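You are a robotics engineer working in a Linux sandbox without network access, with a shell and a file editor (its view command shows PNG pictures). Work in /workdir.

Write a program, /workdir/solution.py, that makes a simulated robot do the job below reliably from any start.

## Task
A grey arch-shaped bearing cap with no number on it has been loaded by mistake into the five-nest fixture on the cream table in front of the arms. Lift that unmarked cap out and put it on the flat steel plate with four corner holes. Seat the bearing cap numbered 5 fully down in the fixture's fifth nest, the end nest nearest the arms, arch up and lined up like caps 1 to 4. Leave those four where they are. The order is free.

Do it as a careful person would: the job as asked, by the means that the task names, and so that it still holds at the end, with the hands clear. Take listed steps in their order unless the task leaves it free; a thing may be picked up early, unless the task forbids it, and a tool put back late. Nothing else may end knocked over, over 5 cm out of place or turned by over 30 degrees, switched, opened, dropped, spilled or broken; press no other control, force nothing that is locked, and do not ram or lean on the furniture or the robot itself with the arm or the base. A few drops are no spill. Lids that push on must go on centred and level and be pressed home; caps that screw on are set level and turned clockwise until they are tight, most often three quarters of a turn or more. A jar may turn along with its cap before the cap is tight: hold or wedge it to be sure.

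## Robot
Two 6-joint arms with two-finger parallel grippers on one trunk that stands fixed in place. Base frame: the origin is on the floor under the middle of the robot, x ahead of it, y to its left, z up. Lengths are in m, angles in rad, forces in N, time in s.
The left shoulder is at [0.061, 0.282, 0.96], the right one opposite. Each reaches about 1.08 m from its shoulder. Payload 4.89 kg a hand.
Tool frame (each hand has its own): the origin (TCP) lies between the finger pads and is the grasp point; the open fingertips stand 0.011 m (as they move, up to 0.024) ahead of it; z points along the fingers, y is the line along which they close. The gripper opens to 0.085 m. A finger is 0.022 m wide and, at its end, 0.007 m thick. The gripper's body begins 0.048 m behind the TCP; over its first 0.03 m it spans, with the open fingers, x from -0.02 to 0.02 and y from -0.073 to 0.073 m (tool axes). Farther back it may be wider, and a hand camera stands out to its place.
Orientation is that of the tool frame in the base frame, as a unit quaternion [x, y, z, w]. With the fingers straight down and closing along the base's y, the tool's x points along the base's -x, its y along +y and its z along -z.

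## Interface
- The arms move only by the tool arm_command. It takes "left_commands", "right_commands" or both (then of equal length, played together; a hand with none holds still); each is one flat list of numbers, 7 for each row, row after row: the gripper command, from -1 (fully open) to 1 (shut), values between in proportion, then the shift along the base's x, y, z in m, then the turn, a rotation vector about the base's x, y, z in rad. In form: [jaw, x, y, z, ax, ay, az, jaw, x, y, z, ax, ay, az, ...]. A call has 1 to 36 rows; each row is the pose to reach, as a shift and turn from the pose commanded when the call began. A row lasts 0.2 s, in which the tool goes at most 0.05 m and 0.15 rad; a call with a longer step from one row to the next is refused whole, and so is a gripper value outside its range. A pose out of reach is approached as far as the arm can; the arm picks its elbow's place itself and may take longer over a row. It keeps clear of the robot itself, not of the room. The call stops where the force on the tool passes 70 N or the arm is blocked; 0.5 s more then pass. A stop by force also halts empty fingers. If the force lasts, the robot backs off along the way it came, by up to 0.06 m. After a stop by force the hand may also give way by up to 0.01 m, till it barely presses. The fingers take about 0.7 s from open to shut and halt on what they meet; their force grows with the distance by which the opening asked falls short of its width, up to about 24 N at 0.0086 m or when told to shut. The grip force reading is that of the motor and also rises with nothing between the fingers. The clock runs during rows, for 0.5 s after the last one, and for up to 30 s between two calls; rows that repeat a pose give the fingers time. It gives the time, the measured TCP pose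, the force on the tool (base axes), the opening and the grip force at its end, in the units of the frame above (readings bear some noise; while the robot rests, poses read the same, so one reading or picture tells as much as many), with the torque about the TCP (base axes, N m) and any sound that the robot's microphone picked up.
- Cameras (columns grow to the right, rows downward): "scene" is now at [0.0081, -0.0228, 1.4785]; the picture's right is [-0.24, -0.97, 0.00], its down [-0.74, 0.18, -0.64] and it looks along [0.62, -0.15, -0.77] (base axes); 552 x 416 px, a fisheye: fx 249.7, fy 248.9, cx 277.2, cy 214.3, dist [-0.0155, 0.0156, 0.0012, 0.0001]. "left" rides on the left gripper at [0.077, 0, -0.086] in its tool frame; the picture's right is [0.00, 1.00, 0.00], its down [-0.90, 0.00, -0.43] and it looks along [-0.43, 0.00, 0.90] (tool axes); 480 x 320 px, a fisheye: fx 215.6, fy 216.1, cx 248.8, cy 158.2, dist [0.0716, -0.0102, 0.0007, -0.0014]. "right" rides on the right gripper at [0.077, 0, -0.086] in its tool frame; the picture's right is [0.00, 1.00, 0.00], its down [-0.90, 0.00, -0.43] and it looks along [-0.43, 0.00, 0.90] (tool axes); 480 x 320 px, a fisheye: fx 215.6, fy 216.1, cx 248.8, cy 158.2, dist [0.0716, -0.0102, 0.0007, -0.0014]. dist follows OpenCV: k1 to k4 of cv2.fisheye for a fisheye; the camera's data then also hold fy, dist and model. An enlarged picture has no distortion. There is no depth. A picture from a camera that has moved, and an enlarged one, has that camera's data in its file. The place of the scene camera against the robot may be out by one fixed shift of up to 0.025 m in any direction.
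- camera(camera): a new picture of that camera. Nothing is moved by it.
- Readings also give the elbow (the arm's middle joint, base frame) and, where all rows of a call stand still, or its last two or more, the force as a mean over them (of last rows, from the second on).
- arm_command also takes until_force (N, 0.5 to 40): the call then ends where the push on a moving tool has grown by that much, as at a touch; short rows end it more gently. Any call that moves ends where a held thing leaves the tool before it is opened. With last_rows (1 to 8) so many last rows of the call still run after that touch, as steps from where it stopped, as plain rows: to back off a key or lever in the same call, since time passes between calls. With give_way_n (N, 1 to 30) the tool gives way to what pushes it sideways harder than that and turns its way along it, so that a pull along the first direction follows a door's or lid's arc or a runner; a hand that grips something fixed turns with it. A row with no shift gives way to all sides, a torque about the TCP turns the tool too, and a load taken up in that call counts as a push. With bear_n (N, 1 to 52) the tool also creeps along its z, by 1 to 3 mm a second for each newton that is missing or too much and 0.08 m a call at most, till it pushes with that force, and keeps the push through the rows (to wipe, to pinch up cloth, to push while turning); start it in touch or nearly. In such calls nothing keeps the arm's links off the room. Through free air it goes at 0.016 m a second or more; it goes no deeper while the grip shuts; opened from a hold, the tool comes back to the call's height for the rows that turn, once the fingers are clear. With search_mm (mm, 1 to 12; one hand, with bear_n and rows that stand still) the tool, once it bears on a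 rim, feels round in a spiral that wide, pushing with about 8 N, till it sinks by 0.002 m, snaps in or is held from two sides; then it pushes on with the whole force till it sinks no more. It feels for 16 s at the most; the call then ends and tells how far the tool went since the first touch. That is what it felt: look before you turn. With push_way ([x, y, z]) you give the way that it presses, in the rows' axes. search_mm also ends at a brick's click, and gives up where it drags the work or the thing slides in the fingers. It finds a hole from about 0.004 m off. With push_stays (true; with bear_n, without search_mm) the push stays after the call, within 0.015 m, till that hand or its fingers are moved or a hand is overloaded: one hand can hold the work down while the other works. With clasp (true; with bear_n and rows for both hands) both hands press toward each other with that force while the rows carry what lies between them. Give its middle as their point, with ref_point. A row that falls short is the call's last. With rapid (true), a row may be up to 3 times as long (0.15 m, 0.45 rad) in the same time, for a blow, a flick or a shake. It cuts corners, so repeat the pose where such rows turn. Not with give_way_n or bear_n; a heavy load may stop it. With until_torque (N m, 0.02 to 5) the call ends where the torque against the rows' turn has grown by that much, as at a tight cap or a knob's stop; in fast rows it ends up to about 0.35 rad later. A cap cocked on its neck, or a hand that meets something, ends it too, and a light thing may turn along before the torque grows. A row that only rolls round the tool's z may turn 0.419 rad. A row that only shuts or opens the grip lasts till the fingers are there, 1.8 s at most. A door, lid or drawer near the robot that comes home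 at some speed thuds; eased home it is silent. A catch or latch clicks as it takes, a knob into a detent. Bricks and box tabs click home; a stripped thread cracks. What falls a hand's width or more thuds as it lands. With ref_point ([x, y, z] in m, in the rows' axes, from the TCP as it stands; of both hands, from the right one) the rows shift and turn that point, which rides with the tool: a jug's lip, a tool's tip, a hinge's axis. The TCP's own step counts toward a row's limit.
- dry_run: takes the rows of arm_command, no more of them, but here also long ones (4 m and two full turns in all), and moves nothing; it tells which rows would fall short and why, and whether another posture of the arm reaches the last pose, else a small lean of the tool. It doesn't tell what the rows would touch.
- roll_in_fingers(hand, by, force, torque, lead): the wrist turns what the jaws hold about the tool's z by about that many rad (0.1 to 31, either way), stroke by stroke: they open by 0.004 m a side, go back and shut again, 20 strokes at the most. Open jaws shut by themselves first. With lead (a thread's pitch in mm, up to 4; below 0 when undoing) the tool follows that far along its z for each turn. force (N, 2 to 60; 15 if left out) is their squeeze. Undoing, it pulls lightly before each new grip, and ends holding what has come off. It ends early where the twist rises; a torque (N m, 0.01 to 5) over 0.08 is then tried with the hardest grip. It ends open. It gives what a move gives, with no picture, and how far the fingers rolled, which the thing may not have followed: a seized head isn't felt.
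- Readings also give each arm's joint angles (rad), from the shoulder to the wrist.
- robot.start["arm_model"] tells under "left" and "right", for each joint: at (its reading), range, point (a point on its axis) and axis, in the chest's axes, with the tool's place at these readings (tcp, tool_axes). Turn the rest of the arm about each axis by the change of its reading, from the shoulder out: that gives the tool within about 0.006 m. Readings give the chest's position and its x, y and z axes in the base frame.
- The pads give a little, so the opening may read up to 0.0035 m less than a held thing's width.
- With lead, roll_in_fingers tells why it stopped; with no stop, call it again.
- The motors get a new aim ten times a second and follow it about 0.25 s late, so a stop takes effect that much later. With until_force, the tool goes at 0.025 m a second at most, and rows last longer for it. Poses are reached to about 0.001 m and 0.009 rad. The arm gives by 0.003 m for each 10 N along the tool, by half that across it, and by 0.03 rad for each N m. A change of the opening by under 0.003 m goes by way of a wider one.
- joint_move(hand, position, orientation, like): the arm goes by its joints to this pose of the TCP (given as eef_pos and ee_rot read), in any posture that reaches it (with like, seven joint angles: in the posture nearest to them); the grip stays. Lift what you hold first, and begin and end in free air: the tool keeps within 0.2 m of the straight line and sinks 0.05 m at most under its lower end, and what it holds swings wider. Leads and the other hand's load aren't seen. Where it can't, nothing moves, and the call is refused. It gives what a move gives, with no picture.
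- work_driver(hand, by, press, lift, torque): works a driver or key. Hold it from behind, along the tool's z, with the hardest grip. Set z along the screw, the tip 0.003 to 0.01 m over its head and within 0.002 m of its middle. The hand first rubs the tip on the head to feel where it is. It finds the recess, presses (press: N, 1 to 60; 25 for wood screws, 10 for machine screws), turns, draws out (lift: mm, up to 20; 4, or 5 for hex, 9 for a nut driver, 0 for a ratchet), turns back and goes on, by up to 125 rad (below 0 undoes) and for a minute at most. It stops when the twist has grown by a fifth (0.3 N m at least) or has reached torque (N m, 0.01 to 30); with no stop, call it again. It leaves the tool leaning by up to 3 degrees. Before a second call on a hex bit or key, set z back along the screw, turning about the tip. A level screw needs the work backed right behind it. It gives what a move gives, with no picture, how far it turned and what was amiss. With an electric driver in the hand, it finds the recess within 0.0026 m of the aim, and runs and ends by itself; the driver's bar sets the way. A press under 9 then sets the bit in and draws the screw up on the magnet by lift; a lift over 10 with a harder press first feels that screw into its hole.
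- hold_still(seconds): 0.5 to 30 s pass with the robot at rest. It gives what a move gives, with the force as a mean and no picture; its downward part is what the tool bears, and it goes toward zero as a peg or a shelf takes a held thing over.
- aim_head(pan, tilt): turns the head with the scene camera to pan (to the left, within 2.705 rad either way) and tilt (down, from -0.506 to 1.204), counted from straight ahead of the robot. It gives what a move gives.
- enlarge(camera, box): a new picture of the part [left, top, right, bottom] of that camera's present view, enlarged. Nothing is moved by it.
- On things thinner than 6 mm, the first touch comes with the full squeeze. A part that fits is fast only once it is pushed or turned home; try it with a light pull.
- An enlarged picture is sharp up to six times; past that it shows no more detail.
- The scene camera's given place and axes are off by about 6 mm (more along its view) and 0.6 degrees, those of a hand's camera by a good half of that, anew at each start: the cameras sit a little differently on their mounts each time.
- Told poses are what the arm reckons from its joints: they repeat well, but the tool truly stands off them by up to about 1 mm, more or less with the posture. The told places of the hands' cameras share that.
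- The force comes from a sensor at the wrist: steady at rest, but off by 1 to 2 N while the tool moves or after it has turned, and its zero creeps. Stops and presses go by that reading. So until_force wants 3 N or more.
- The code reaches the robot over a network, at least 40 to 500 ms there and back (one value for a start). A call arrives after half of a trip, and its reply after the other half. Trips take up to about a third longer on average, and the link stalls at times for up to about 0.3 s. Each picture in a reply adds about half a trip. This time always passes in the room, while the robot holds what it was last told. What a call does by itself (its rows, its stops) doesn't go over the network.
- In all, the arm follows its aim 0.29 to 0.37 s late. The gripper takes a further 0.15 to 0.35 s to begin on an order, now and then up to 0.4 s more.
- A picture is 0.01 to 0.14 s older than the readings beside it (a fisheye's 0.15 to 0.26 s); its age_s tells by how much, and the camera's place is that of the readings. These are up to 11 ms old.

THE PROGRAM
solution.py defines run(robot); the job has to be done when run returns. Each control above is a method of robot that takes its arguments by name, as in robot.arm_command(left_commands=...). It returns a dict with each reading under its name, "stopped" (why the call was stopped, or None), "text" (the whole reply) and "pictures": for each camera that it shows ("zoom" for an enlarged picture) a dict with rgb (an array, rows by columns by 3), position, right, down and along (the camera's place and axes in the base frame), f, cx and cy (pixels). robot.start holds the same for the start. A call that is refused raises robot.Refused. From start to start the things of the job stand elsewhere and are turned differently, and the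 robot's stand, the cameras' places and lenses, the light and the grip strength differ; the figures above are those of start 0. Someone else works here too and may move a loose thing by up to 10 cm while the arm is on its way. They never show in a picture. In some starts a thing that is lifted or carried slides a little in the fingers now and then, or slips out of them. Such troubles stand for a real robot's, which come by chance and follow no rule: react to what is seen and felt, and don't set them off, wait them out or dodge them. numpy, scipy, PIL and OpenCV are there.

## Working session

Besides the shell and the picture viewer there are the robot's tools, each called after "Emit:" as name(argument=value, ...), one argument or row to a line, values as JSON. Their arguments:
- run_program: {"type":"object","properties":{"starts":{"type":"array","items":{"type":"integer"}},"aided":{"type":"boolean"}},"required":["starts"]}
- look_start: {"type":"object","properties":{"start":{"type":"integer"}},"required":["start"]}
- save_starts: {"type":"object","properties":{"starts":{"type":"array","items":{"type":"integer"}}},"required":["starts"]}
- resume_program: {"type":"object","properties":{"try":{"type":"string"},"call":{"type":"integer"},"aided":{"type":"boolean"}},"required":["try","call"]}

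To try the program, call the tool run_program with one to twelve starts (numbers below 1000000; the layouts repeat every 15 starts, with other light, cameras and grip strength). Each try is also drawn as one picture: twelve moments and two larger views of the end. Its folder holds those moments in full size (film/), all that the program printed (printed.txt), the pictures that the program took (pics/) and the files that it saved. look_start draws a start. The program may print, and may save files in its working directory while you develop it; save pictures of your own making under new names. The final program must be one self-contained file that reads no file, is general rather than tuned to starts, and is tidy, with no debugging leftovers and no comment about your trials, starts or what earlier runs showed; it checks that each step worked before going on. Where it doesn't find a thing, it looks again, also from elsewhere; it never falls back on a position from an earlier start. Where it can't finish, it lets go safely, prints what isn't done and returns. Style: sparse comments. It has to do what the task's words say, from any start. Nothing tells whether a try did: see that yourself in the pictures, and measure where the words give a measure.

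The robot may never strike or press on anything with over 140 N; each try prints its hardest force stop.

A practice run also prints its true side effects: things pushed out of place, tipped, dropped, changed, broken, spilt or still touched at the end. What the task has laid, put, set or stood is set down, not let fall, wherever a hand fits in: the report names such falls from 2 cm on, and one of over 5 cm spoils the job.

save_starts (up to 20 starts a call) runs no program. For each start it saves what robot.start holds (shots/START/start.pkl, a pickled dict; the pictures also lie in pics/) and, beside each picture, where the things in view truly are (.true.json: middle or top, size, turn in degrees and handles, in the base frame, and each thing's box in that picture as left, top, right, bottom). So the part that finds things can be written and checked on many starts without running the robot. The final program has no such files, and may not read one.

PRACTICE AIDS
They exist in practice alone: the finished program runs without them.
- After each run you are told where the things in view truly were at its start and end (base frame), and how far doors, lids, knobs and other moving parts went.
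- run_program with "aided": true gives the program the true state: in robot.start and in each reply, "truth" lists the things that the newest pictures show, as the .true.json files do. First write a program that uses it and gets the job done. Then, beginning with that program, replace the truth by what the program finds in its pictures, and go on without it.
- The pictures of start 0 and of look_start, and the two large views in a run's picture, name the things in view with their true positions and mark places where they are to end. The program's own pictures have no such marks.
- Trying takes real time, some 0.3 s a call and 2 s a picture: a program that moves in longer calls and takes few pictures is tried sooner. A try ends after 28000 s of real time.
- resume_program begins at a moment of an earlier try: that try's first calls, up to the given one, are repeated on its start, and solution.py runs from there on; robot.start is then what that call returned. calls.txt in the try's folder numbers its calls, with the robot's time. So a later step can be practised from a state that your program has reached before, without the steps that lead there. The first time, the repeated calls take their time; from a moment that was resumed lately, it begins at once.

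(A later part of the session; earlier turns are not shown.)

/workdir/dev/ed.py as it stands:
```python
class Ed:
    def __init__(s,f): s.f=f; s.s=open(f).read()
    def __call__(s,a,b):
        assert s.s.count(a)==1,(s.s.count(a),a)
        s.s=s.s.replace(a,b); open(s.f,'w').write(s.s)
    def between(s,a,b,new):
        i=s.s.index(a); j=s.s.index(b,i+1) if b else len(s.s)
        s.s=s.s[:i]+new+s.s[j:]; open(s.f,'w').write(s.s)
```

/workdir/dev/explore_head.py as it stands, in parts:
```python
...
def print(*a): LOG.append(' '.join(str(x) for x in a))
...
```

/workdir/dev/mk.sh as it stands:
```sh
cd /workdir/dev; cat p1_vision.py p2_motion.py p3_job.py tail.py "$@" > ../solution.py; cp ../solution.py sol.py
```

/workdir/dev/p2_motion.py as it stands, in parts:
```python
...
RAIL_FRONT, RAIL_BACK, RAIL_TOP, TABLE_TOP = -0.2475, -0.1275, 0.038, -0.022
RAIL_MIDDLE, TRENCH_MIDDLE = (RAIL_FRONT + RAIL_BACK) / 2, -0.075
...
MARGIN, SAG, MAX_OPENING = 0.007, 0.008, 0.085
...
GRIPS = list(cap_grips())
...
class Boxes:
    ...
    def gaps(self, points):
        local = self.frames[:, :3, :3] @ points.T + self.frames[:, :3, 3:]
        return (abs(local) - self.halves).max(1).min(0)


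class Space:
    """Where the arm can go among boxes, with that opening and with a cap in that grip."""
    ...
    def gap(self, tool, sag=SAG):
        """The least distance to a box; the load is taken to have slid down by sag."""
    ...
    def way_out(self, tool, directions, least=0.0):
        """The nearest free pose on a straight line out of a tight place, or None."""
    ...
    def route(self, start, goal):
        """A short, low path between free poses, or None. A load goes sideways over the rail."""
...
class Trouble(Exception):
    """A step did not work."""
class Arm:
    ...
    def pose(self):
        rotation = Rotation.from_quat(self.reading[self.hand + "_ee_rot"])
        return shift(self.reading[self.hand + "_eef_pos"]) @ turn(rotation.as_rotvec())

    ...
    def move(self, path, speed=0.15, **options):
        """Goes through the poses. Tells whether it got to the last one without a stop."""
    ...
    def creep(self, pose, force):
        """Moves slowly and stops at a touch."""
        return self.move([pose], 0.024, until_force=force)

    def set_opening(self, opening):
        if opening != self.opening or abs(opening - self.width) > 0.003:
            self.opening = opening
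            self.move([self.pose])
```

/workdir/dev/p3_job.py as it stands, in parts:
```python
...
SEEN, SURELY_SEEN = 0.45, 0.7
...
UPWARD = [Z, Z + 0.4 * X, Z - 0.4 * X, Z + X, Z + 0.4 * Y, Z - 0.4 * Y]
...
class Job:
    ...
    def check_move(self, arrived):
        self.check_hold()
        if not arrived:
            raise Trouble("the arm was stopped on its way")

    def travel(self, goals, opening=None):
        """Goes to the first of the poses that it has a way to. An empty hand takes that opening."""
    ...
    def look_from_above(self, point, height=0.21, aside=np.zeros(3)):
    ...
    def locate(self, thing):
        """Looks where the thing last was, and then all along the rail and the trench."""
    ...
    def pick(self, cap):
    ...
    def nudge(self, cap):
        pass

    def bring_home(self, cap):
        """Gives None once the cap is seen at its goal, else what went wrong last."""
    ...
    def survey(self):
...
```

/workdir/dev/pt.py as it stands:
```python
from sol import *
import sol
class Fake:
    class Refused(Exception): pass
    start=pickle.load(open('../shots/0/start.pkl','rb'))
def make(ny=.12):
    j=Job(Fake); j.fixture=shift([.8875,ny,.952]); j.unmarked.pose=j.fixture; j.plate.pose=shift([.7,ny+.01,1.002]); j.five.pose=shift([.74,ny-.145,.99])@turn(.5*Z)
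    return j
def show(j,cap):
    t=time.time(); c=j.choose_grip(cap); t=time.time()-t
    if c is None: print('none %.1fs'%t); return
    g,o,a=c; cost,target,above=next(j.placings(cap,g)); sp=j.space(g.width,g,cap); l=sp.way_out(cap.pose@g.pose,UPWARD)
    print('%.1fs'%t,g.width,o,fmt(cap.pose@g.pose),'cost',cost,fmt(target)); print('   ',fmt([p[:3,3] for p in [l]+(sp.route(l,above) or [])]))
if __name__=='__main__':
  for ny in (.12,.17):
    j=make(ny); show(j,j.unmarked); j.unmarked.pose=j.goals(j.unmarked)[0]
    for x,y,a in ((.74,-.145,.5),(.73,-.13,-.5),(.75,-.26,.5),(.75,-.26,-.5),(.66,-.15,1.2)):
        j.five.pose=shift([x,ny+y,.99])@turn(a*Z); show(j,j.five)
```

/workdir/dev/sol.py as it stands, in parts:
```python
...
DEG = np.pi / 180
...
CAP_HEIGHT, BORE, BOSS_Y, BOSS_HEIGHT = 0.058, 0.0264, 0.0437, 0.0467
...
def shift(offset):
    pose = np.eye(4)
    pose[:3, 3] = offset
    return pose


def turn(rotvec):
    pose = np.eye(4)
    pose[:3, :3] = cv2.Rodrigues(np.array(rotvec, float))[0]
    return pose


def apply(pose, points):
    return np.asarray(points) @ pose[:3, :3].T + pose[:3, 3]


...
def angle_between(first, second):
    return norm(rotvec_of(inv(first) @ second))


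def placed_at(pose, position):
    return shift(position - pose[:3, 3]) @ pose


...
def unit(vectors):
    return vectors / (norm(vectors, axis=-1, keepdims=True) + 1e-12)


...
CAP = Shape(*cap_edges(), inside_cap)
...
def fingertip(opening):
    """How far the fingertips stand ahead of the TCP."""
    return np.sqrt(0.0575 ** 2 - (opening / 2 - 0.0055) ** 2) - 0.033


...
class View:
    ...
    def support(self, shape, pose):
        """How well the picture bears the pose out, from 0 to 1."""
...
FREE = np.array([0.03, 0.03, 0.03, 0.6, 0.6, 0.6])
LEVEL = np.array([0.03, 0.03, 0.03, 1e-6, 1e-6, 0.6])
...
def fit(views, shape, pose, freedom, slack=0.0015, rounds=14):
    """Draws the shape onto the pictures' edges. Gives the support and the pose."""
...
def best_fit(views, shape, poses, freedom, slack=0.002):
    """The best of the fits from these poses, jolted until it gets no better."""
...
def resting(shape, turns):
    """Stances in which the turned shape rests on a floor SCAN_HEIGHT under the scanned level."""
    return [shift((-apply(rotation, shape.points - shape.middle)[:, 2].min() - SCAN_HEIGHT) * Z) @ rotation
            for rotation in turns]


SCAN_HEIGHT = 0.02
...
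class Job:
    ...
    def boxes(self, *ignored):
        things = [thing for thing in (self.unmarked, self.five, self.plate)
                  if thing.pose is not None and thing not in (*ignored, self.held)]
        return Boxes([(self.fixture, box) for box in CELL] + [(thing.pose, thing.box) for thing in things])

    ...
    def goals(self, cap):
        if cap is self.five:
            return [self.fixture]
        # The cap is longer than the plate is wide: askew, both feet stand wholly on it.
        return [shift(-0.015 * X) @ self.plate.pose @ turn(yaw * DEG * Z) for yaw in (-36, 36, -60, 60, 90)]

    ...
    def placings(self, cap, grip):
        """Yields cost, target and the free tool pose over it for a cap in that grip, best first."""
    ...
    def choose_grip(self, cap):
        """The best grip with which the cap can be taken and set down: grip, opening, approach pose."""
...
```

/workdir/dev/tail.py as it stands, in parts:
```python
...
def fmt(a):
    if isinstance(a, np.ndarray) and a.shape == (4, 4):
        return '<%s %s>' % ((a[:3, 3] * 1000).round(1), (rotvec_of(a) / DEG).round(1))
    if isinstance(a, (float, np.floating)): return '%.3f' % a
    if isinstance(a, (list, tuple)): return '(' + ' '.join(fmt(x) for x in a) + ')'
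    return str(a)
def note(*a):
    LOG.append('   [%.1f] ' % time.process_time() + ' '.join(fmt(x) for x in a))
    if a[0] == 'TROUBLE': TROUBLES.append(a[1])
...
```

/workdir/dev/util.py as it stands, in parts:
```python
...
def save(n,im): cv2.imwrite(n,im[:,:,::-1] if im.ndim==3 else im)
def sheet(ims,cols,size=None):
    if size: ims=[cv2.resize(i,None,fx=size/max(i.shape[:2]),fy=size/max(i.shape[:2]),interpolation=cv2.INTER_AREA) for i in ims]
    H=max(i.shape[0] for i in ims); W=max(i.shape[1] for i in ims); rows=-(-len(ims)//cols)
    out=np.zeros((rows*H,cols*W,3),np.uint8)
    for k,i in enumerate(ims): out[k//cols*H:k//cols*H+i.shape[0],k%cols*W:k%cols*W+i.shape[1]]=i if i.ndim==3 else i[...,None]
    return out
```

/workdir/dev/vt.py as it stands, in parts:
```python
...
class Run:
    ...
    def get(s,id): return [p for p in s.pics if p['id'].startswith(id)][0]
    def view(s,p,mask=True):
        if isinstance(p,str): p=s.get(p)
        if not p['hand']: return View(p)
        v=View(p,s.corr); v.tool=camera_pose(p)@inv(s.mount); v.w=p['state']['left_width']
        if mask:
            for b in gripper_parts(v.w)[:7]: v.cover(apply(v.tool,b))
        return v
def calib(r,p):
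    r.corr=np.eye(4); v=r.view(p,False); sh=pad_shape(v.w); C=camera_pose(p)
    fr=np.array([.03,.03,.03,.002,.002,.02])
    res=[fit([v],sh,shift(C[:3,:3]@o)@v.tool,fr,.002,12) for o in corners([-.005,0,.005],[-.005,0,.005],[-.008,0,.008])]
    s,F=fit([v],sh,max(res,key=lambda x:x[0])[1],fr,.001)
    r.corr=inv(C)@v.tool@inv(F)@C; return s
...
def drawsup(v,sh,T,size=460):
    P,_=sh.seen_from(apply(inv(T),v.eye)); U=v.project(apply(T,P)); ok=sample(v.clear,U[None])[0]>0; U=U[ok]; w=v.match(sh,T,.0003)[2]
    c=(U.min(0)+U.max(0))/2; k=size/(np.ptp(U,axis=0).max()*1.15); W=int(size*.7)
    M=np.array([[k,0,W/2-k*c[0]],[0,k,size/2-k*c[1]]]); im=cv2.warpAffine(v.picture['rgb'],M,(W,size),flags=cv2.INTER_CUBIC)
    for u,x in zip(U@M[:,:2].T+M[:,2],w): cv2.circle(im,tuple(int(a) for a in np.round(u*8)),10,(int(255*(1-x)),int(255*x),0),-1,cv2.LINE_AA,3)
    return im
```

View /workdir/runs/009_start12/film.png

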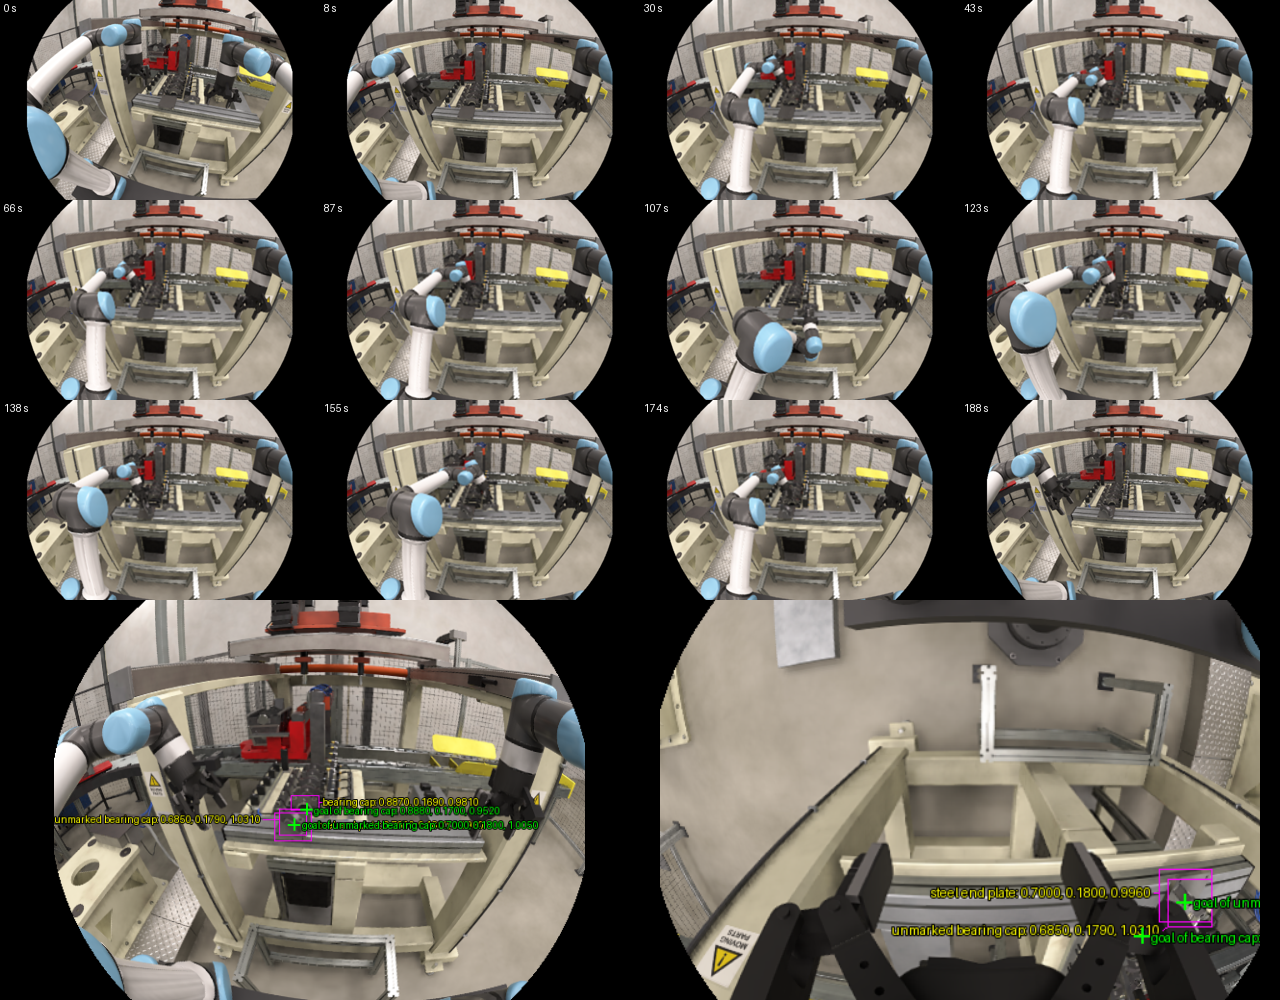

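```bash
cd /workdir/dev; python3 - <<'EOF'
from ed import Ed
e=Ed('vt.py')
e('from p1_vision import *','from sol import *')
EOF
cat > c.py <<'EOF'
from vt import *
r=Run('009/12'); calib(r,r.get('007'))
v=r.view('043'); v2=r.view('045')
A=shift([.6712,.0421,.9898])@turn(np.array([-15.6,-1.9,177.5])*DEG)
s,B=best_fit([v],CAP,[shift([.663,.0421,.9898])],LEVEL); print(s,fmt(B),v2.support(CAP,B)); s,C=fit([v],CAP,B,FREE); print(s,fmt(C))
save('t.png',sheet([drawsup(v,CAP,A),drawsup(v,CAP,B),r.get('024')['rgb'],r.get('036')['rgb']],4))
EOF
python3 c.py
```

```text
Traceback (most recent call last):
  File "/workdir/dev/c.py", line 2, in <module>
    r=Run('009/12'); calib(r,r.get('007'))
                             ~~~~~^^^^^^^
  File "/workdir/dev/vt.py", line 35, in get
    def get(s,id): return [p for p in s.pics if p['id'].startswith(id)][0]
                          ~~~~~~~~~~~~~~~~~~~~~~~~~~~~~~~~~~~~~~~~~~~~~^^^
IndexError: list index out of range
```

View /workdir/dev/t.png

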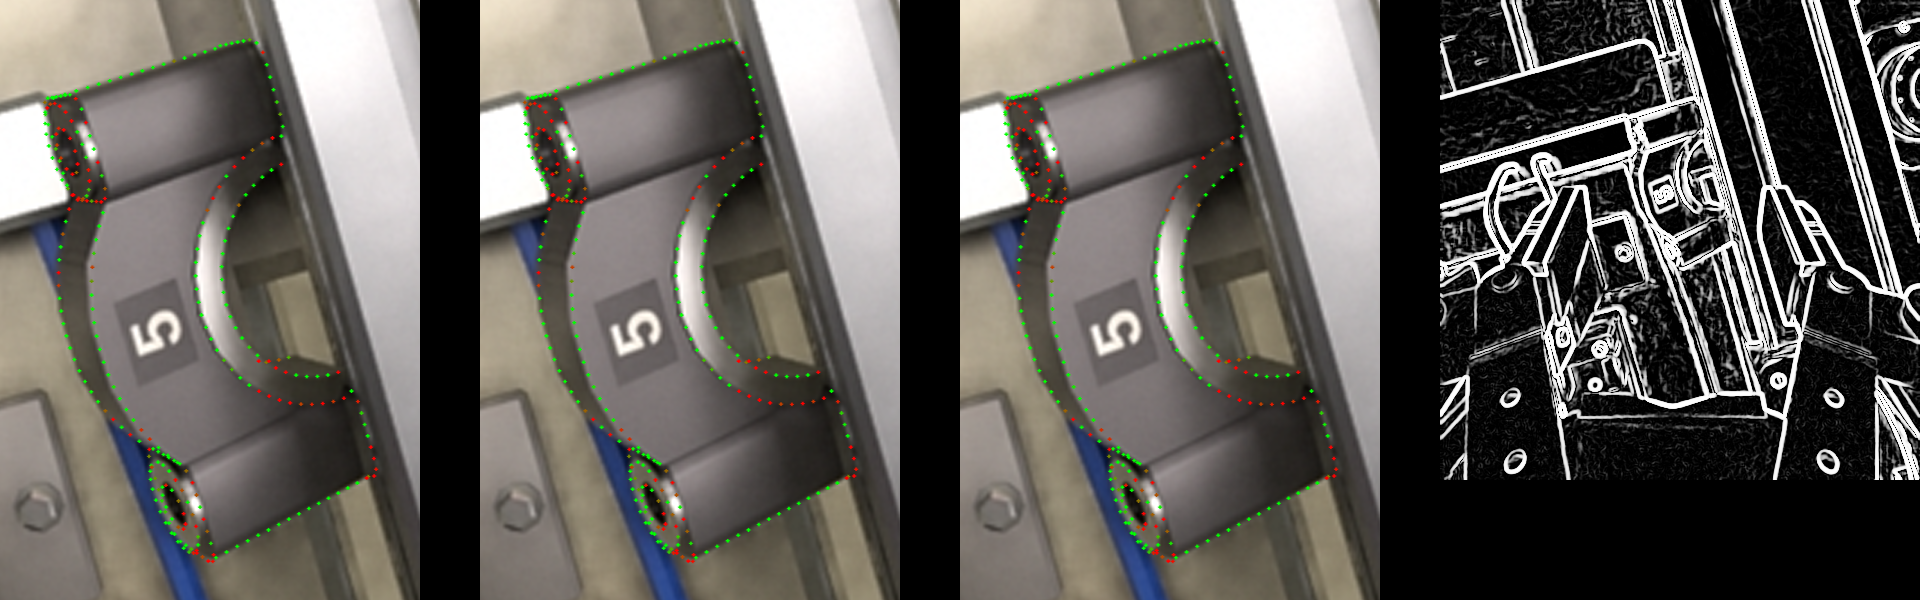

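```bash
cd /workdir/dev; ls ../runs/009_start12/pics/*.png | xargs -n1 basename | tr '\n' ' '; head -12 ../runs/009_start12/out.txt | cut -c1-150; python3 - <<'EOF'
from ed import Ed
e=Ed('vt.py')
e("p['state']=last;","p['state']=last; p['n']=l['n'];")
e("    def get(s,id): return [p for p in s.pics if p['id'].startswith(id)][0]","    def get(s,id): return [p for p in s.pics if (p['n']==id if isinstance(id,int) else p['id'].startswith(id))][0]\n    def cal(s): return calib(s,[p for p in s.pics if p['hand']][0])")
e("if isinstance(p,str)","if isinstance(p,(str,int))")
EOF
sed -i "s/calib(r,r.get('007'))/r.cal()/; s/'043'/43/; s/'045'/45/; s/'024'/24/; s/'036'/36/" c.py; python3 c.py
```

```text
000_left.png 000_right.png 000_scene.png 005_scene.png 006_zoom.png 009_zoom.png 011_zoom.png 014_zoom.png 017_zoom.png 019_zoom.png 028_zoom.png 030_zoom.png 033_zoom.png 037_zoom.png 047_zoom.png 057_zoom.png 059_zoom.png 067_zoom.png 074_zoom.png 076_zoom.png 079_zoom.png 086_zoom.png 094_zoom.png 097_zoom.png 1 arm_command 
2 t6.5 rows 15  at [0.4204, 0.2998, 1.2205] F [-1.6, -0.8, 1.5] w 0.0853 
3 aim_head 
4 camera 
5 enlarge [204, 128, 354, 278]
   [11.7] head 0.387 <[879.5 171.8 976.8] [ 0.  -0.   0.6]>
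6 t23.4 rows 14  at [0.7639, 0.1614, 1.2057] F [-1.7, -1.1, 1.4] w 0.0605 
7 enlarge [139, 98, 359, 318]
   [12.1] pads 0.764 <[ 3.4 -4.2 -3.4] [ 0.  -0.1  0.2]>
8 t25.8 rows 2  at [0.7639, 0.1616, 1.2059] F [-1.5, -0.6, 1.2] w 0.0853 
9 enlarge [105, 47, 341, 283]
   [14.0] hand 0.633 <[886.7 169.6 958. ] [-0.  -0.  -0.5]>
0.7625879658666168 <[662.2  41.6 989.5] [ 0.   0.  -1.2]> 0.6200378154550981
0.7758774256456727 <[662.   42.  989.4] [ 0.6  0.4 -1.2]>
```

View /workdir/dev/t.png

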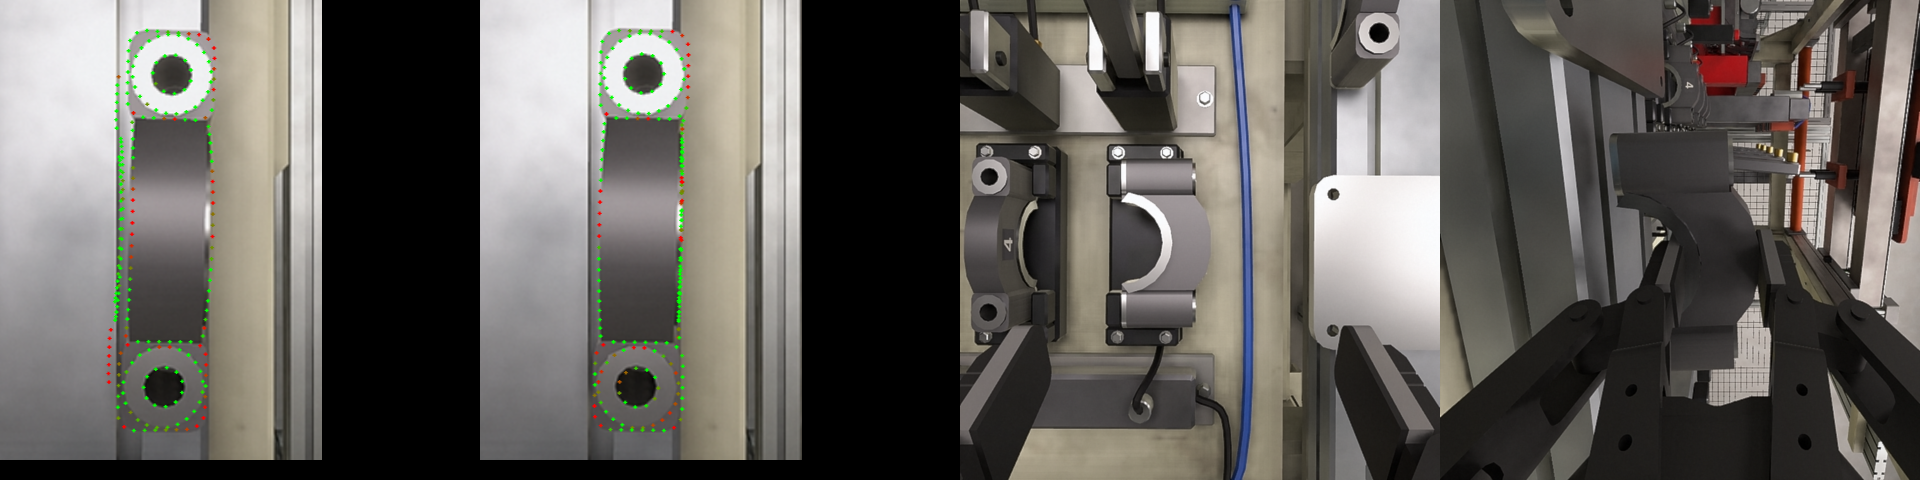

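```bash
cd /workdir/dev; cat > map.py <<'EOF'
from pt import *
import sys
from multiprocessing import Pool
def one(a):
    ny,roll,yaw,x,y=a
    j=make(ny); j.unmarked.pose=j.goals(j.unmarked)[0]
    R=turn(yaw*DEG*Z)@turn(roll*DEG*Y); P=shift([x,y,TABLE_TOP+SCAN_HEIGHT])@resting(CAP,[R])[0]@shift(-CAP.middle)
    j.five.pose=j.fixture@P
    if j.boxes(j.five).gaps(apply(j.five.pose,CAP.points)).min()<-.001: return '#'
    c=j.choose_grip(j.five)
    if c is None: return '.'
    k={.024:'A',.034:'B',.033:'D'}[c[0].width]
    return k if next(j.placings(j.five,c[0]))[0]<5 or k!='A' else 'a'
if __name__=='__main__':
  ys=[-.12,-.06,-.02,0,.02,.06,.12]
  with Pool(2) as p:
    for roll,xs in ((0,(-.105,-.1,-.09,-.06,-.04)),(90,(-.09,-.075,-.065,-.056)),(-90,(-.09,-.075,-.065,-.056))):
        for x in xs:
            t=time.time(); print(roll,x,' '.join(p.map(one,[(.12,roll,0,x,y) for y in ys])),'%.0f'%(time.time()-t),flush=True)
EOF
OMP_NUM_THREADS=1 python3 map.py
```

```text
0 -0.105 . . . . . . . 2
0 -0.1 A a . . . . a 5
0 -0.09 A a . . . . a 6
0 -0.06 # # A A A # # 1
0 -0.04 # # A A A # # 0
90 -0.09 . . . . . . . 1
90 -0.075 # . . . . . # 15
90 -0.065 # # D D D # # 6
90 -0.056 # # D D D # # 8
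-90 -0.09 D . . . . . . 98
-90 -0.075 # # D D D # # 32
-90 -0.065 # # . D D # # 10
-90 -0.056 # # . . . # # 1
```

```bash
cd /workdir/dev; python3 - <<'EOF'
from ed import Ed
e=Ed('p2_motion.py')
e('''    """Where the arm can go among boxes, with that opening and with a cap in that grip."""

    def __init__(self, chain, boxes, opening, grip=None):
        self.chain, self.boxes, self.loaded = chain, boxes, grip is not None
''','''    """Where the arm can go among boxes, with that opening and with a cap in that grip.

    A pose is free if it keeps MARGIN from the boxes and lies above the given level.
    """

    def __init__(self, chain, boxes, level, opening, grip):
        self.chain, self.boxes, self.level, self.loaded = chain, boxes, level, grip is not None
''')
e('if distance > least - 0.001 and self.gap','if distance > least - 0.001 and pose[2, 3] > self.level and self.gap')
e('(RAIL_FRONT + RAIL_BACK) / 2, -0.075','(RAIL_FRONT + RAIL_BACK) / 2, -0.067')
e=Ed('p3_job.py')
e('return Space(self.chain, self.boxes(ignored), opening, grip)','return Space(self.chain, self.boxes(ignored), self.fixture[2, 3] + RAIL_TOP + 0.025, opening, grip)')
e('''    def look_from_above(self, point, height=0.21, aside=np.zeros(3)):
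        inward = (apply(self.fixture, RAIL_MIDDLE * X) - point) * [1, 1, 0]
''','''    def look_from_above(self, point, height=0.21, aside=None):
        """Looks from a little off the upright, toward the trench, so that a cap's face shows."""
        inward = (apply(self.fixture, RAIL_MIDDLE * X) - point) * [1, 1, 0]
        if aside is None:
            aside = 0.04 * X * np.sign(TRENCH_MIDDLE - apply(inv(self.fixture), point)[0])
''')
e('''    def nudge(self, cap):
        pass
''','''    def nudge(self, cap):
        """Draws the cap a little toward the trench's open middle, under the shut fingertips."""
        local = apply(inv(self.fixture), cap.middle)
        draw = np.clip([TRENCH_MIDDLE - local[0], -0.3 * local[1], 0], -0.025, 0.025)
        spots = [([0, y, 0.0485], Z) for y in (-BOSS_Y, BOSS_Y)] + [(CAP_HEIGHT * Z, Z)]
        spots += [([0.012 * side, 0, 0.036], side * X) for side in (-1, 1)]
        spots += [([0, 0.056 * side, 0.025], side * Y) for side in (-1, 1)]
        spots += [([0, BOSS_Y * side, 0], -Z) for side in (-1, 1)]
        space = self.space(0, None, cap)
        for (spot, normal), edge, lean, roll in itertools.product(spots, (0, 0.006, 0.011), (25, 12, 0), (0, 12, -12)):
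            stance = turn(roll * DEG * Y) @ turn(lean * DEG * X) @ self.home
            tool = placed_at(stance, apply(cap.pose, spot) + edge * unit(draw)) @ shift(-fingertip(0) * Z)
            if cap.pose[2, :3] @ normal < 0.6 or min(space.gap(tool), space.gap(shift(draw) @ tool)) < 0.001:
                continue
            above = space.way_out(tool, [-tool[:3, 2]], 0.035)
            if above is not None:
                note('nudge', spot, edge, lean, roll, draw)
                self.travel([above], 0)
                self.arm.creep(tool @ shift(0.01 * Z), 5)
                self.arm.move([shift(draw) @ self.arm.pose], 0.01, bear_n=NUDGE_N)
                self.arm.creep(shift(0.02 * Z) @ self.arm.pose, 20)
                return
''')
e("SEEN, SURELY_SEEN = 0.45, 0.7\n","SEEN, SURELY_SEEN = 0.45, 0.7\nNUDGE_N = 10\n")
EOF
cat > drop.py <<'EOF'


def drop(job, cap, x, y, z, vx, yaw=0):
    job.locate(cap); job.pick(cap)
    g = job.grip; flip = turn(np.pi * Z) if cap.pose[0, 0] < 0 else np.eye(4)
    at = job.fixture @ shift([x, y, z]) @ turn(yaw * DEG * Z) @ flip @ g.pose
    start = shift(-vx * 0.4 * X) @ at
    job.travel([placed_at(start, [start[0, 3], start[1, 3], max(start[2, 3], job.fixture[2, 3] + .12)])])
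    job.arm.move([start], .05)
    rows = [v for i in range(1, 5) for v in (1. if i < 2 else -.3, vx * .2 * min(i, 3), 0., 0., 0., 0., 0.)]
    job.arm.reading = job.robot.arm_command(left_commands=rows); job.arm.opening = .055
    cap.pose = job.arm.pose @ inv(g.pose); cap.dropped = True; job.held = job.grip = None
def _run(robot):
    job = Job(robot); job.survey(); job.bring_home(job.unmarked)
    confirm = job.confirm; seen = []
    def spy(thing, views, pose=None):
        ok = confirm(thing, views, pose)
        if ok and thing is job.five:
            L = inv(job.fixture) @ thing.pose; k = np.r_[apply(L, CAP.middle) * 1000, L[:3, 2] * 10, (np.arctan2(L[0, 1], L[1, 1]) / DEG + 90) % 180 - 90].round().astype(int)
            if not seen or abs(k - seen[-1]).max() > 3: seen.append(k)
        return ok
    job.confirm = spy
    for d in DROPS(robot):
        try: drop(job, job.five, *d)
        except Trouble as t: TROUBLES.append('early: ' + str(t))
        seen.clear(); n = robot.n; note('DROP', d)
        res = job.bring_home(job.five)
        print(n, np.round(d, 3).tolist(), 'OK' if res is None else 'FAIL', ' '.join(','.join(map(str, k)) for k in seen), [t[-22:] for t, _ in itertools.groupby(TROUBLES)]); TROUBLES.clear()
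        if res: break
EOF
echo 'DROPS=lambda r:[(-.108,-.11,.0,0),(-.095,0,.06,-.1),(-.106,0,.062,.1)]' > d1.py; sh mk.sh drop.py d1.py
```

```text
(no output)
```

Emit:
run_program(
  starts=[0],
)

```text
start 0: the program ran to its end; ended at 123 s after 74 calls; force stops 0; side effects: none; picture: runs/010_start0/film.png
truly, at the start (base frame, m): unmarked bearing cap middle [0.887, 0.17, 0.981], turned 180.0 degrees; steel end plate middle [0.7, 0.18, 0.996], turned 180.0 degrees; bearing cap middle [0.732, 0.029, 1.019], turned -28.0 degrees; fifth gantry nest top [0.888, 0.17, 0.952], turned 180.0 degrees
truly, at the end (base frame, m): unmarked bearing cap middle [0.684, 0.178, 1.031], turned 144.0 degrees; steel end plate middle [0.7, 0.18, 0.996], turned 180.0 degrees; bearing cap middle [0.795, 0.081, 0.959], turned 2.0 degrees; fifth gantry nest top [0.888, 0.17, 0.952], turned 180.0 degrees; fifth air clamp middle [0.888, 0.06, 1.086], turned to 95.0 degrees (shut 0.0, open 95.0); fourth air clamp middle [0.981, 0.06, 1.086], turned to 95.0 degrees (shut 0.0, open 95.0); bearing cap middle [0.981, 0.17, 0.981], turned 180.0 degrees; bearing cap middle [1.074, 0.17, 0.981], turned 180.0 degrees; bearing cap middle [1.167, 0.17, 0.981], turned 180.0 degrees
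truly, parts that move: fifth air clamp turns from 0 (shut) to 95 (open) degrees: 95 at the start, 95 to 95 on the way, 95 at the end; fourth air clamp turns from 0 (shut) to 95 (open) degrees: 95 at the start, 95 to 95 on the way, 95 at the end; third air clamp turns from 0 (shut) to 95 (open) degrees: 95 at the start, 95 to 95 on the way, 95 at the end; second air clamp turns from 0 (shut) to 95 (open) degrees: 95 at the start, 95 to 95 on the way, 95 at the end
38 [-0.108, -0.11, 0.0, 0.0] FAIL -112,-110,6,-1,0,10,-1 -92,-88,5,0,0,10,-2 ['ve no room round cap 5', 'e hand has no free way']
```

```bash
cd /workdir/runs; sed -n '/DROP/,$p' 010_start0/out.txt | cut -c1-150 | grep -v enlarge | head -42
```

```text
   [20.8] DROP (-0.108 -0.110 0.000 0)
39 t79.3 rows 5 20 at [0.7793, 0.0621, 1.016] F [0.4, 0.0, -0.1] w 0.0558 
40 t81.8 rows 9  at [0.8012, 0.0912, 1.0828] F [-0.4, 0.9, 0.4] w 0.0850 
   [21.1] confirm cap 5 (0.782) <[778.3  59.8 928.1] [-0.6 -6.   1.2]>
   [21.1] home? cap 5 <[-109.  -110.4  -22.8] [-0.6 -6.   1.1]>
   [21.9] grip inf None
   [21.9] nudge (0 -0.044 0.049) 0 25 0 [0.025 0.025 0.   ]
42 t85.7 rows 10  at [0.7737, 0.0165, 1.0369] F [1.9, -1.9, 3.5] w 0.0000 
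43 t88.3 rows 11 5 at [0.7738, 0.0163, 1.0014] F [-0.3, 0.0, 1.1] w 0.0000 stopped in row 10 (left hand): the force on the tool changed by as much as 
44 t92.8 rows 19  at [0.7995, 0.0414, 1.0014] F [0.1, -2.4, 10.3] w 0.0000 
45 t94.6 rows 6 20 at [0.7993, 0.0422, 1.0155] F [0.6, 0.0, -0.1] w 0.0000 
   [22.0] TROUBLE the fingers have no room round cap 5
46 t96.5 rows 6 20 at [0.7917, 0.0425, 1.0346] F [-0.1, -0.2, -0.1] w 0.0000 
47 t99.0 rows 9  at [0.7947, 0.0923, 1.0578] F [-2.5, 2.5, -2.3] w 0.0846 
   [22.9] confirm cap 5 (0.210) <[757.3  32.3 896.7] [-30.9  13.2   4.2]>
49 t101.6 rows 5  at [0.8015, 0.0924, 1.1524] F [-2.0, 2.2, -2.6] w 0.0846 
   [24.2] search cap 5 45 0.812 <[792.   81.9 926.6] [-0.6  3.9  2.2]>
   [24.4] confirm cap 5 (0.812) <[792.   81.9 926.6] [-0.6  3.9  2.2]>
   [24.4] home? cap 5 <[-91.5 -87.9 -24.1] [-0.   0.   2.2]>
   [24.7] grip -0.017 (0.024 <[ 0.   1.2 50.5] [ 119.8 -119.8   14.7]> 0.032)
   [24.7] TROUBLE the hand has no free way
51 t105.1 rows 5  at [0.8148, 0.1145, 1.057] F [-2.6, 2.6, -2.0] w 0.0846 
   [24.9] confirm cap 5 (0.746) <[795.2  82.3 928.7] [-0.1  0.   2.4]>
   [24.9] home? cap 5 <[-92.  -87.9 -22.2] [-0.  -0.   2.3]>
   [25.2] grip -0.017 (0.024 <[ 0.   1.2 50.5] [ 119.8 -119.8   14.7]> 0.032)
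   [25.2] TROUBLE the hand has no free way
53 t106.7 rows 2  at [0.8153, 0.1143, 1.0588] F [-2.7, 2.7, -1.7] w 0.0846 
   [25.4] confirm cap 5 (0.747) <[795.5  81.8 928.6] [-0.4 -0.2  2.4]>
   [25.4] home? cap 5 <[-91.9 -88.2 -22.3] [-0.  -0.   2.2]>
   [25.6] grip -0.017 (0.024 <[ 0.   1.2 50.5] [ 119.8 -119.8   14.7]> 0.032)
   [25.6] TROUBLE the hand has no free way
55 t108.3 rows 2  at [0.8153, 0.1142, 1.0598] F [-2.6, 2.5, -2.0] w 0.0846 
   [25.9] confirm cap 5 (0.747) <[795.3  81.8 928.4] [-0.4 -0.2  2.3]>
   [25.9] home? cap 5 <[-92.1 -88.2 -22.5] [-0.  -0.   2.2]>
   [26.1] grip -0.017 (0.024 <[ 0.   1.2 50.5] [ 119.8 -119.8   14.7]> 0.032)
   [26.1] TROUBLE the hand has no free way
57 t109.9 rows 2  at [0.8143, 0.1141, 1.0588] F [-2.1, 2.4, -2.3] w 0.0846 
   [26.3] confirm cap 5 (0.746) <[795.4  81.7 928.7] [-0.4 -0.3  2.4]>
   [26.4] home? cap 5 <[-92.  -88.3 -22.2] [-0.  -0.   2.3]>
   [26.6] grip -0.017 (0.024 <[ 0.   1.2 50.5] [ 119.8 -119.8   14.7]> 0.032)
   [26.6] TROUBLE the hand has no free way
59 t111.5 rows 2  at [0.8151, 0.1154, 1.0588] F [-2.7, 2.9, -2.4] w 0.0846 
```

```bash
cd /workdir/dev; python3 - <<'EOF'
from ed import Ed
e=Ed('p3_job.py')
e.between('    def travel(','    # Looking','''    def travel(self, goals, opening=None):
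        """Goes to the first of the poses that it has a way to. An empty hand takes that opening."""
        tool, opening = self.arm.pose, self.arm.width if self.held or opening is None else opening
        space, at_goal = self.space(min(opening, self.arm.width), self.grip), self.space(opening, self.grip)
        if space.gap(tool) < NEAR:
            free = self.space(self.arm.width, self.grip).way_out(tool, UPWARD + [-tool[:3, 2]], 0.013)
            self.check_move(self.arm.creep(shift(0.03 * Z) @ tool if free is None else free, 20))
        routes = (space.route(self.arm.pose, goal) for goal in goals if at_goal.gap(goal) > NEAR)
        path = next(filter(None, routes), None)
        if path is None:
            raise Trouble("the hand has no free way")
        if not self.held and opening < self.arm.width:
            self.arm.set_opening(opening)
        self.check_move(self.arm.move(path))
        if not self.held:
            self.arm.set_opening(opening)

''')
e('''                self.arm.creep(shift(0.02 * Z) @ self.arm.pose, 20)
''','''                self.arm.creep(shift(draw) @ above, 20)
                cap.pose = shift(draw) @ cap.pose
''')
e("NUDGE_N = 10\n",""); e("NUDGE_N","10")
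e("self.pose, self.views, self.dropped = None, [], False","self.pose, self.views, self.dropped, self.tried = None, [], False, []")
e('''        options = [(grip.cost + 0.5 * angle_between(self.home, cap.pose @ grip.pose) - 20 * play, grip, play)
                   for grip in GRIPS if (cap.pose @ grip.pose)[2, 2] < -0.3 for play in (0.028, 0.016, 0.008)]
''','''        options = []
        for grip in GRIPS:
            tool = cap.pose @ grip.pose
            misses = sum(norm(tool - tried) < 0.1 and norm((tool - tried)[:, 3]) < 0.005 for tried in cap.tried)
            cost = grip.cost + 0.5 * angle_between(self.home, tool) + misses
            options += [(cost - 20 * play, grip, play) for play in (0.028, 0.016, 0.008) if tool[2, 2] < -0.3]
''')
e('''        self.arm.creep(approach, 20)
        raise''','''        cap.tried.append(cap.pose @ grip.pose)
        self.arm.creep(approach, 20)
        raise''')
e=Ed('p2_motion.py')
e("MARGIN, SAG, MAX_OPENING = 0.007, 0.008, 0.085","MARGIN, NEAR, SAG, MAX_OPENING = 0.007, 0.005, 0.008, 0.085")
e("self.gap(pose) > MARGIN - 0.002 for","self.gap(pose) > NEAR for")
e("if not all(ends) or self.gap(goal) < MARGIN - 0.002:","if not all(ends):")
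e('''        if opening != self.opening or abs(opening - self.width) > 0.003:
            self.opening = opening
''','''        if abs(opening - self.width) > 0.002:
            self.opening = min(opening, MAX_OPENING)
''')
EOF
echo 'DROPS=lambda r:[(-.095,0,.06,-.1),(-.106,0,.062,.1),(-.06,0,.05,.12),(-.06,0,.05,-.12),(-.108,-.11,.0,0)]' > d1.py; sh mk.sh drop.py d1.py
```

```text
(no output)
```

Emit:
run_program(
  starts=[14],
)

```text
start 14: the program ran to its end; ended at 361 s after 106 calls; force stops 0; side effects: none; picture: runs/011_start14/film.png
truly, at the start (base frame, m): unmarked bearing cap middle [0.887, 0.12, 0.981], turned 180.0 degrees; steel end plate middle [0.7, 0.13, 0.996], turned 180.0 degrees; bearing cap middle [0.75, -0.04, 1.019], turned 180.0 degrees; fifth gantry nest top [0.888, 0.12, 0.952], turned 180.0 degrees
truly, at the end (base frame, m): unmarked bearing cap middle [0.679, 0.126, 1.031], turned 146.0 degrees; steel end plate middle [0.7, 0.13, 0.996], turned 180.0 degrees; bearing cap middle [0.826, 0.119, 0.95], turned -1.0 degrees; fifth gantry nest top [0.888, 0.12, 0.952], turned 180.0 degrees; fifth air clamp middle [0.888, 0.01, 1.086], turned to 95.0 degrees (shut 0.0, open 95.0); fourth air clamp middle [0.981, 0.01, 1.086], turned to 95.0 degrees (shut 0.0, open 95.0); bearing cap middle [0.981, 0.12, 0.981], turned 180.0 degrees; bearing cap middle [1.074, 0.12, 0.981], turned 180.0 degrees; bearing cap middle [1.167, 0.12, 0.981], turned 180.0 degrees
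truly, parts that move: fifth air clamp turns from 0 (shut) to 95 (open) degrees: 95 at the start, 95 to 95 on the way, 95 at the end; fourth air clamp turns from 0 (shut) to 95 (open) degrees: 95 at the start, 95 to 95 on the way, 95 at the end; third air clamp turns from 0 (shut) to 95 (open) degrees: 95 at the start, 95 to 95 on the way, 95 at the end; second air clamp turns from 0 (shut) to 95 (open) degrees: 95 at the start, 95 to 95 on the way, 95 at the end
42 [-0.095, 0.0, 0.06, -0.1] FAIL -101,-4,5,0,0,10,-7 ['ve no room round cap 5', 'e hand has no free way']
```

```bash
cd /workdir/runs; sed -n '/DROP/,$p' 011_start14/out.txt | cut -c1-150 | head -32; ls 011_start14/pics/*.png | xargs -n1 basename | tr '\n' ' '; cd ../dev; cat > sn.py <<'EOF'
from vt import *
cols=int(sys.argv[1]); size=int(sys.argv[2]); ims=[]
for a in sys.argv[3:]:
    if '/' in a: r=Run(a); tag=a; continue
    im=r.get(int(a))['rgb'].copy(); cv2.putText(im,tag+' '+a,(5,18),0,.6,(255,255,0),2); ims.append(im)
save('t.png',sheet(ims,cols,size or None))
EOF
```

```text
   [17.9] DROP (-0.095 0 0.060 -0.100)
43 t85.4 rows 4  at [0.7925, 0.1523, 1.1427] F [0.0, 0.7, -1.0] w 0.0556 
44 t87.0 rows 2  at [0.7925, 0.1523, 1.1427] F [0.1, 0.1, -1.0] w 0.0852 
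45 enlarge [142, 52, 354, 264]
   [18.3] confirm cap 5 (0.219) <[ 770.4   97.3 1049.3] [-29.1   9.9   1.5]>
46 t88.7 rows 2  at [0.798, 0.1528, 1.1509] F [0.1, 0.2, -1.6] w 0.0852 
47 enlarge [140, 51, 354, 265]
   [19.6] search cap 5 45 0.738 <[782.5 117.6 927.7] [2.4 3.9 6.8]>
   [19.8] confirm cap 5 (0.738) <[782.5 117.6 927.7] [2.4 3.9 6.8]>
   [19.8] home? cap 5 <[-101.2   -4.1  -23.8] [0. 0. 7.]>
   [20.4] grip inf None
   [20.4] nudge (0 -0.044 0.049) 0 25 0 [0.025  0.0012 0.    ]
48 t93.2 rows 2  at [0.798, 0.1527, 1.1509] F [0.1, 0.1, -1.1] w 0.0000 
49 t95.1 rows 6  at [0.7923, 0.0735, 1.0346] F [0.5, 0.7, -0.1] w 0.0000 
50 t97.8 rows 11 5 at [0.7915, 0.0725, 1.0016] F [0.9, -0.6, 0.4] w 0.0000 stopped in row 10 (left hand): the force on the tool changed by as much as 
51 t101.3 rows 14  at [0.8174, 0.0751, 1.0026] F [1.6, 3.1, 9.1] w 0.0000 
52 t103.7 rows 8 20 at [0.8149, 0.0731, 1.0301] F [0.1, 0.1, -0.4] w 0.0000 
   [20.5] TROUBLE the fingers have no room round cap 5
53 t107.1 rows 13 20 at [0.8152, 0.0731, 1.0834] F [0.3, -0.5, 0.2] w 0.0000 
54 t108.9 rows 5  at [0.8309, 0.1487, 1.0575] F [-0.3, -0.6, -0.8] w 0.0000 
55 t110.9 rows 2  at [0.8307, 0.1492, 1.058] F [-0.5, -0.4, -0.8] w 0.0852 
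56 enlarge [142, 52, 354, 264]
   [21.1] confirm cap 5 (0.203) <[789.9 129.8 942.5] [15.6 18.7  3.3]>
57 t113.4 rows 5  at [0.8267, 0.15, 1.1499] F [-0.8, -0.4, 0.2] w 0.0852 
58 enlarge [141, 50, 357, 266]
   [22.4] search cap 5 45 0.291 <[ 750.3   32.5 1090.2] [-8.6 28.   0.5]>
   [36.4] search cap 5 1872 0.671 <[798.9 119.1 959.4] [  0.6 105.4   0.1]>
   [36.5] TROUBLE the hand has no free way
59 t130.8 rows 5  at [0.8301, 0.1494, 1.0577] F [-0.2, -0.8, 0.2] w 0.0852 
60 enlarge [142, 52, 354, 264]
   [37.0] confirm cap 5 (0.176) <[822.7 114.7 925.4] [ -9.2 -16.5  12.7]>
61 t133.2 rows 5  at [0.8259, 0.1493, 1.1505] F [0.2, -1.2, -0.4] w 0.0852 
000_left.png 000_right.png 000_scene.png 005_scene.png 006_zoom.png 010_zoom.png 013_zoom.png 015_zoom.png 018_zoom.png 021_zoom.png 029_zoom.png 038_zoom.png 041_zoom.png 044_zoom.png 057_zoom.png 060_zoom.png 072_zoom.png 075_zoom.png 078_zoom.png 080_zoom.png 083_zoom.png 085_zoom.png 088_zoom.png 090_zoom.png 093_zoom.png 095_zoom.png 098_zoom.png 100_zoom.png 103_zoom.png 105_zoom.png 108_zoom.png 110_zoom.png 113_zoom.png 115_zoom.png 118_zoom.png 120_zoom.png 123_zoom.png 125_zoom.png 128_zoom.png 130_zoom.png 133_zoom.png 135_zoom.png 
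```

```bash
cd /workdir/dev; python3 sn.py 3 480 011/14 47 56 58; sed -n '/^30 /,/DROP/p' ../runs/011_start14/out.txt | cut -c1-130 | grep -v "^  "
```

```text
30 enlarge [142, 51, 354, 263]
31 t65.4 rows 7  at [0.7673, -0.0058, 1.1257] F [-0.2, -1.1, -1.1] w 0.0852 
32 enlarge [142, 51, 356, 265]
33 t67.7 rows 2  at [0.7674, -0.0056, 1.1259] F [-0.2, -1.6, -1.4] w 0.0524 
34 t69.1 rows 3  at [0.7506, -0.0385, 1.0858] F [-0.5, -1.8, -0.8] w 0.0524 
35 enlarge [154, 103, 342, 291]
36 t71.0 rows 2  at [0.7506, -0.0374, 1.0855] F [-0.6, -2.2, -0.8] w 0.0524 
37 t74.0 rows 11 8 at [0.7505, -0.0377, 1.039] F [-0.3, 0.4, 0.1] w 0.0524 
38 t75.8 rows 2  at [0.7504, -0.0378, 1.0391] F [-0.9, -0.1, 1.2] w 0.0240 
39 t77.5 rows 5 20 at [0.7508, -0.0377, 1.0564] F [-0.1, -0.1, -6.9] w 0.0240 
40 t80.9 rows 13  at [0.8319, 0.1229, 1.0705] F [-0.9, 0.0, -6.4] w 0.0240 
41 t82.1 rows 2  at [0.8333, 0.1223, 1.0619] F [0.4, 0.3, -6.3] w 0.0240 
42 t83.7 rows 4  at [0.7728, 0.1228, 1.062] F [-0.2, 0.4, 0.0] w 0.0556 
```

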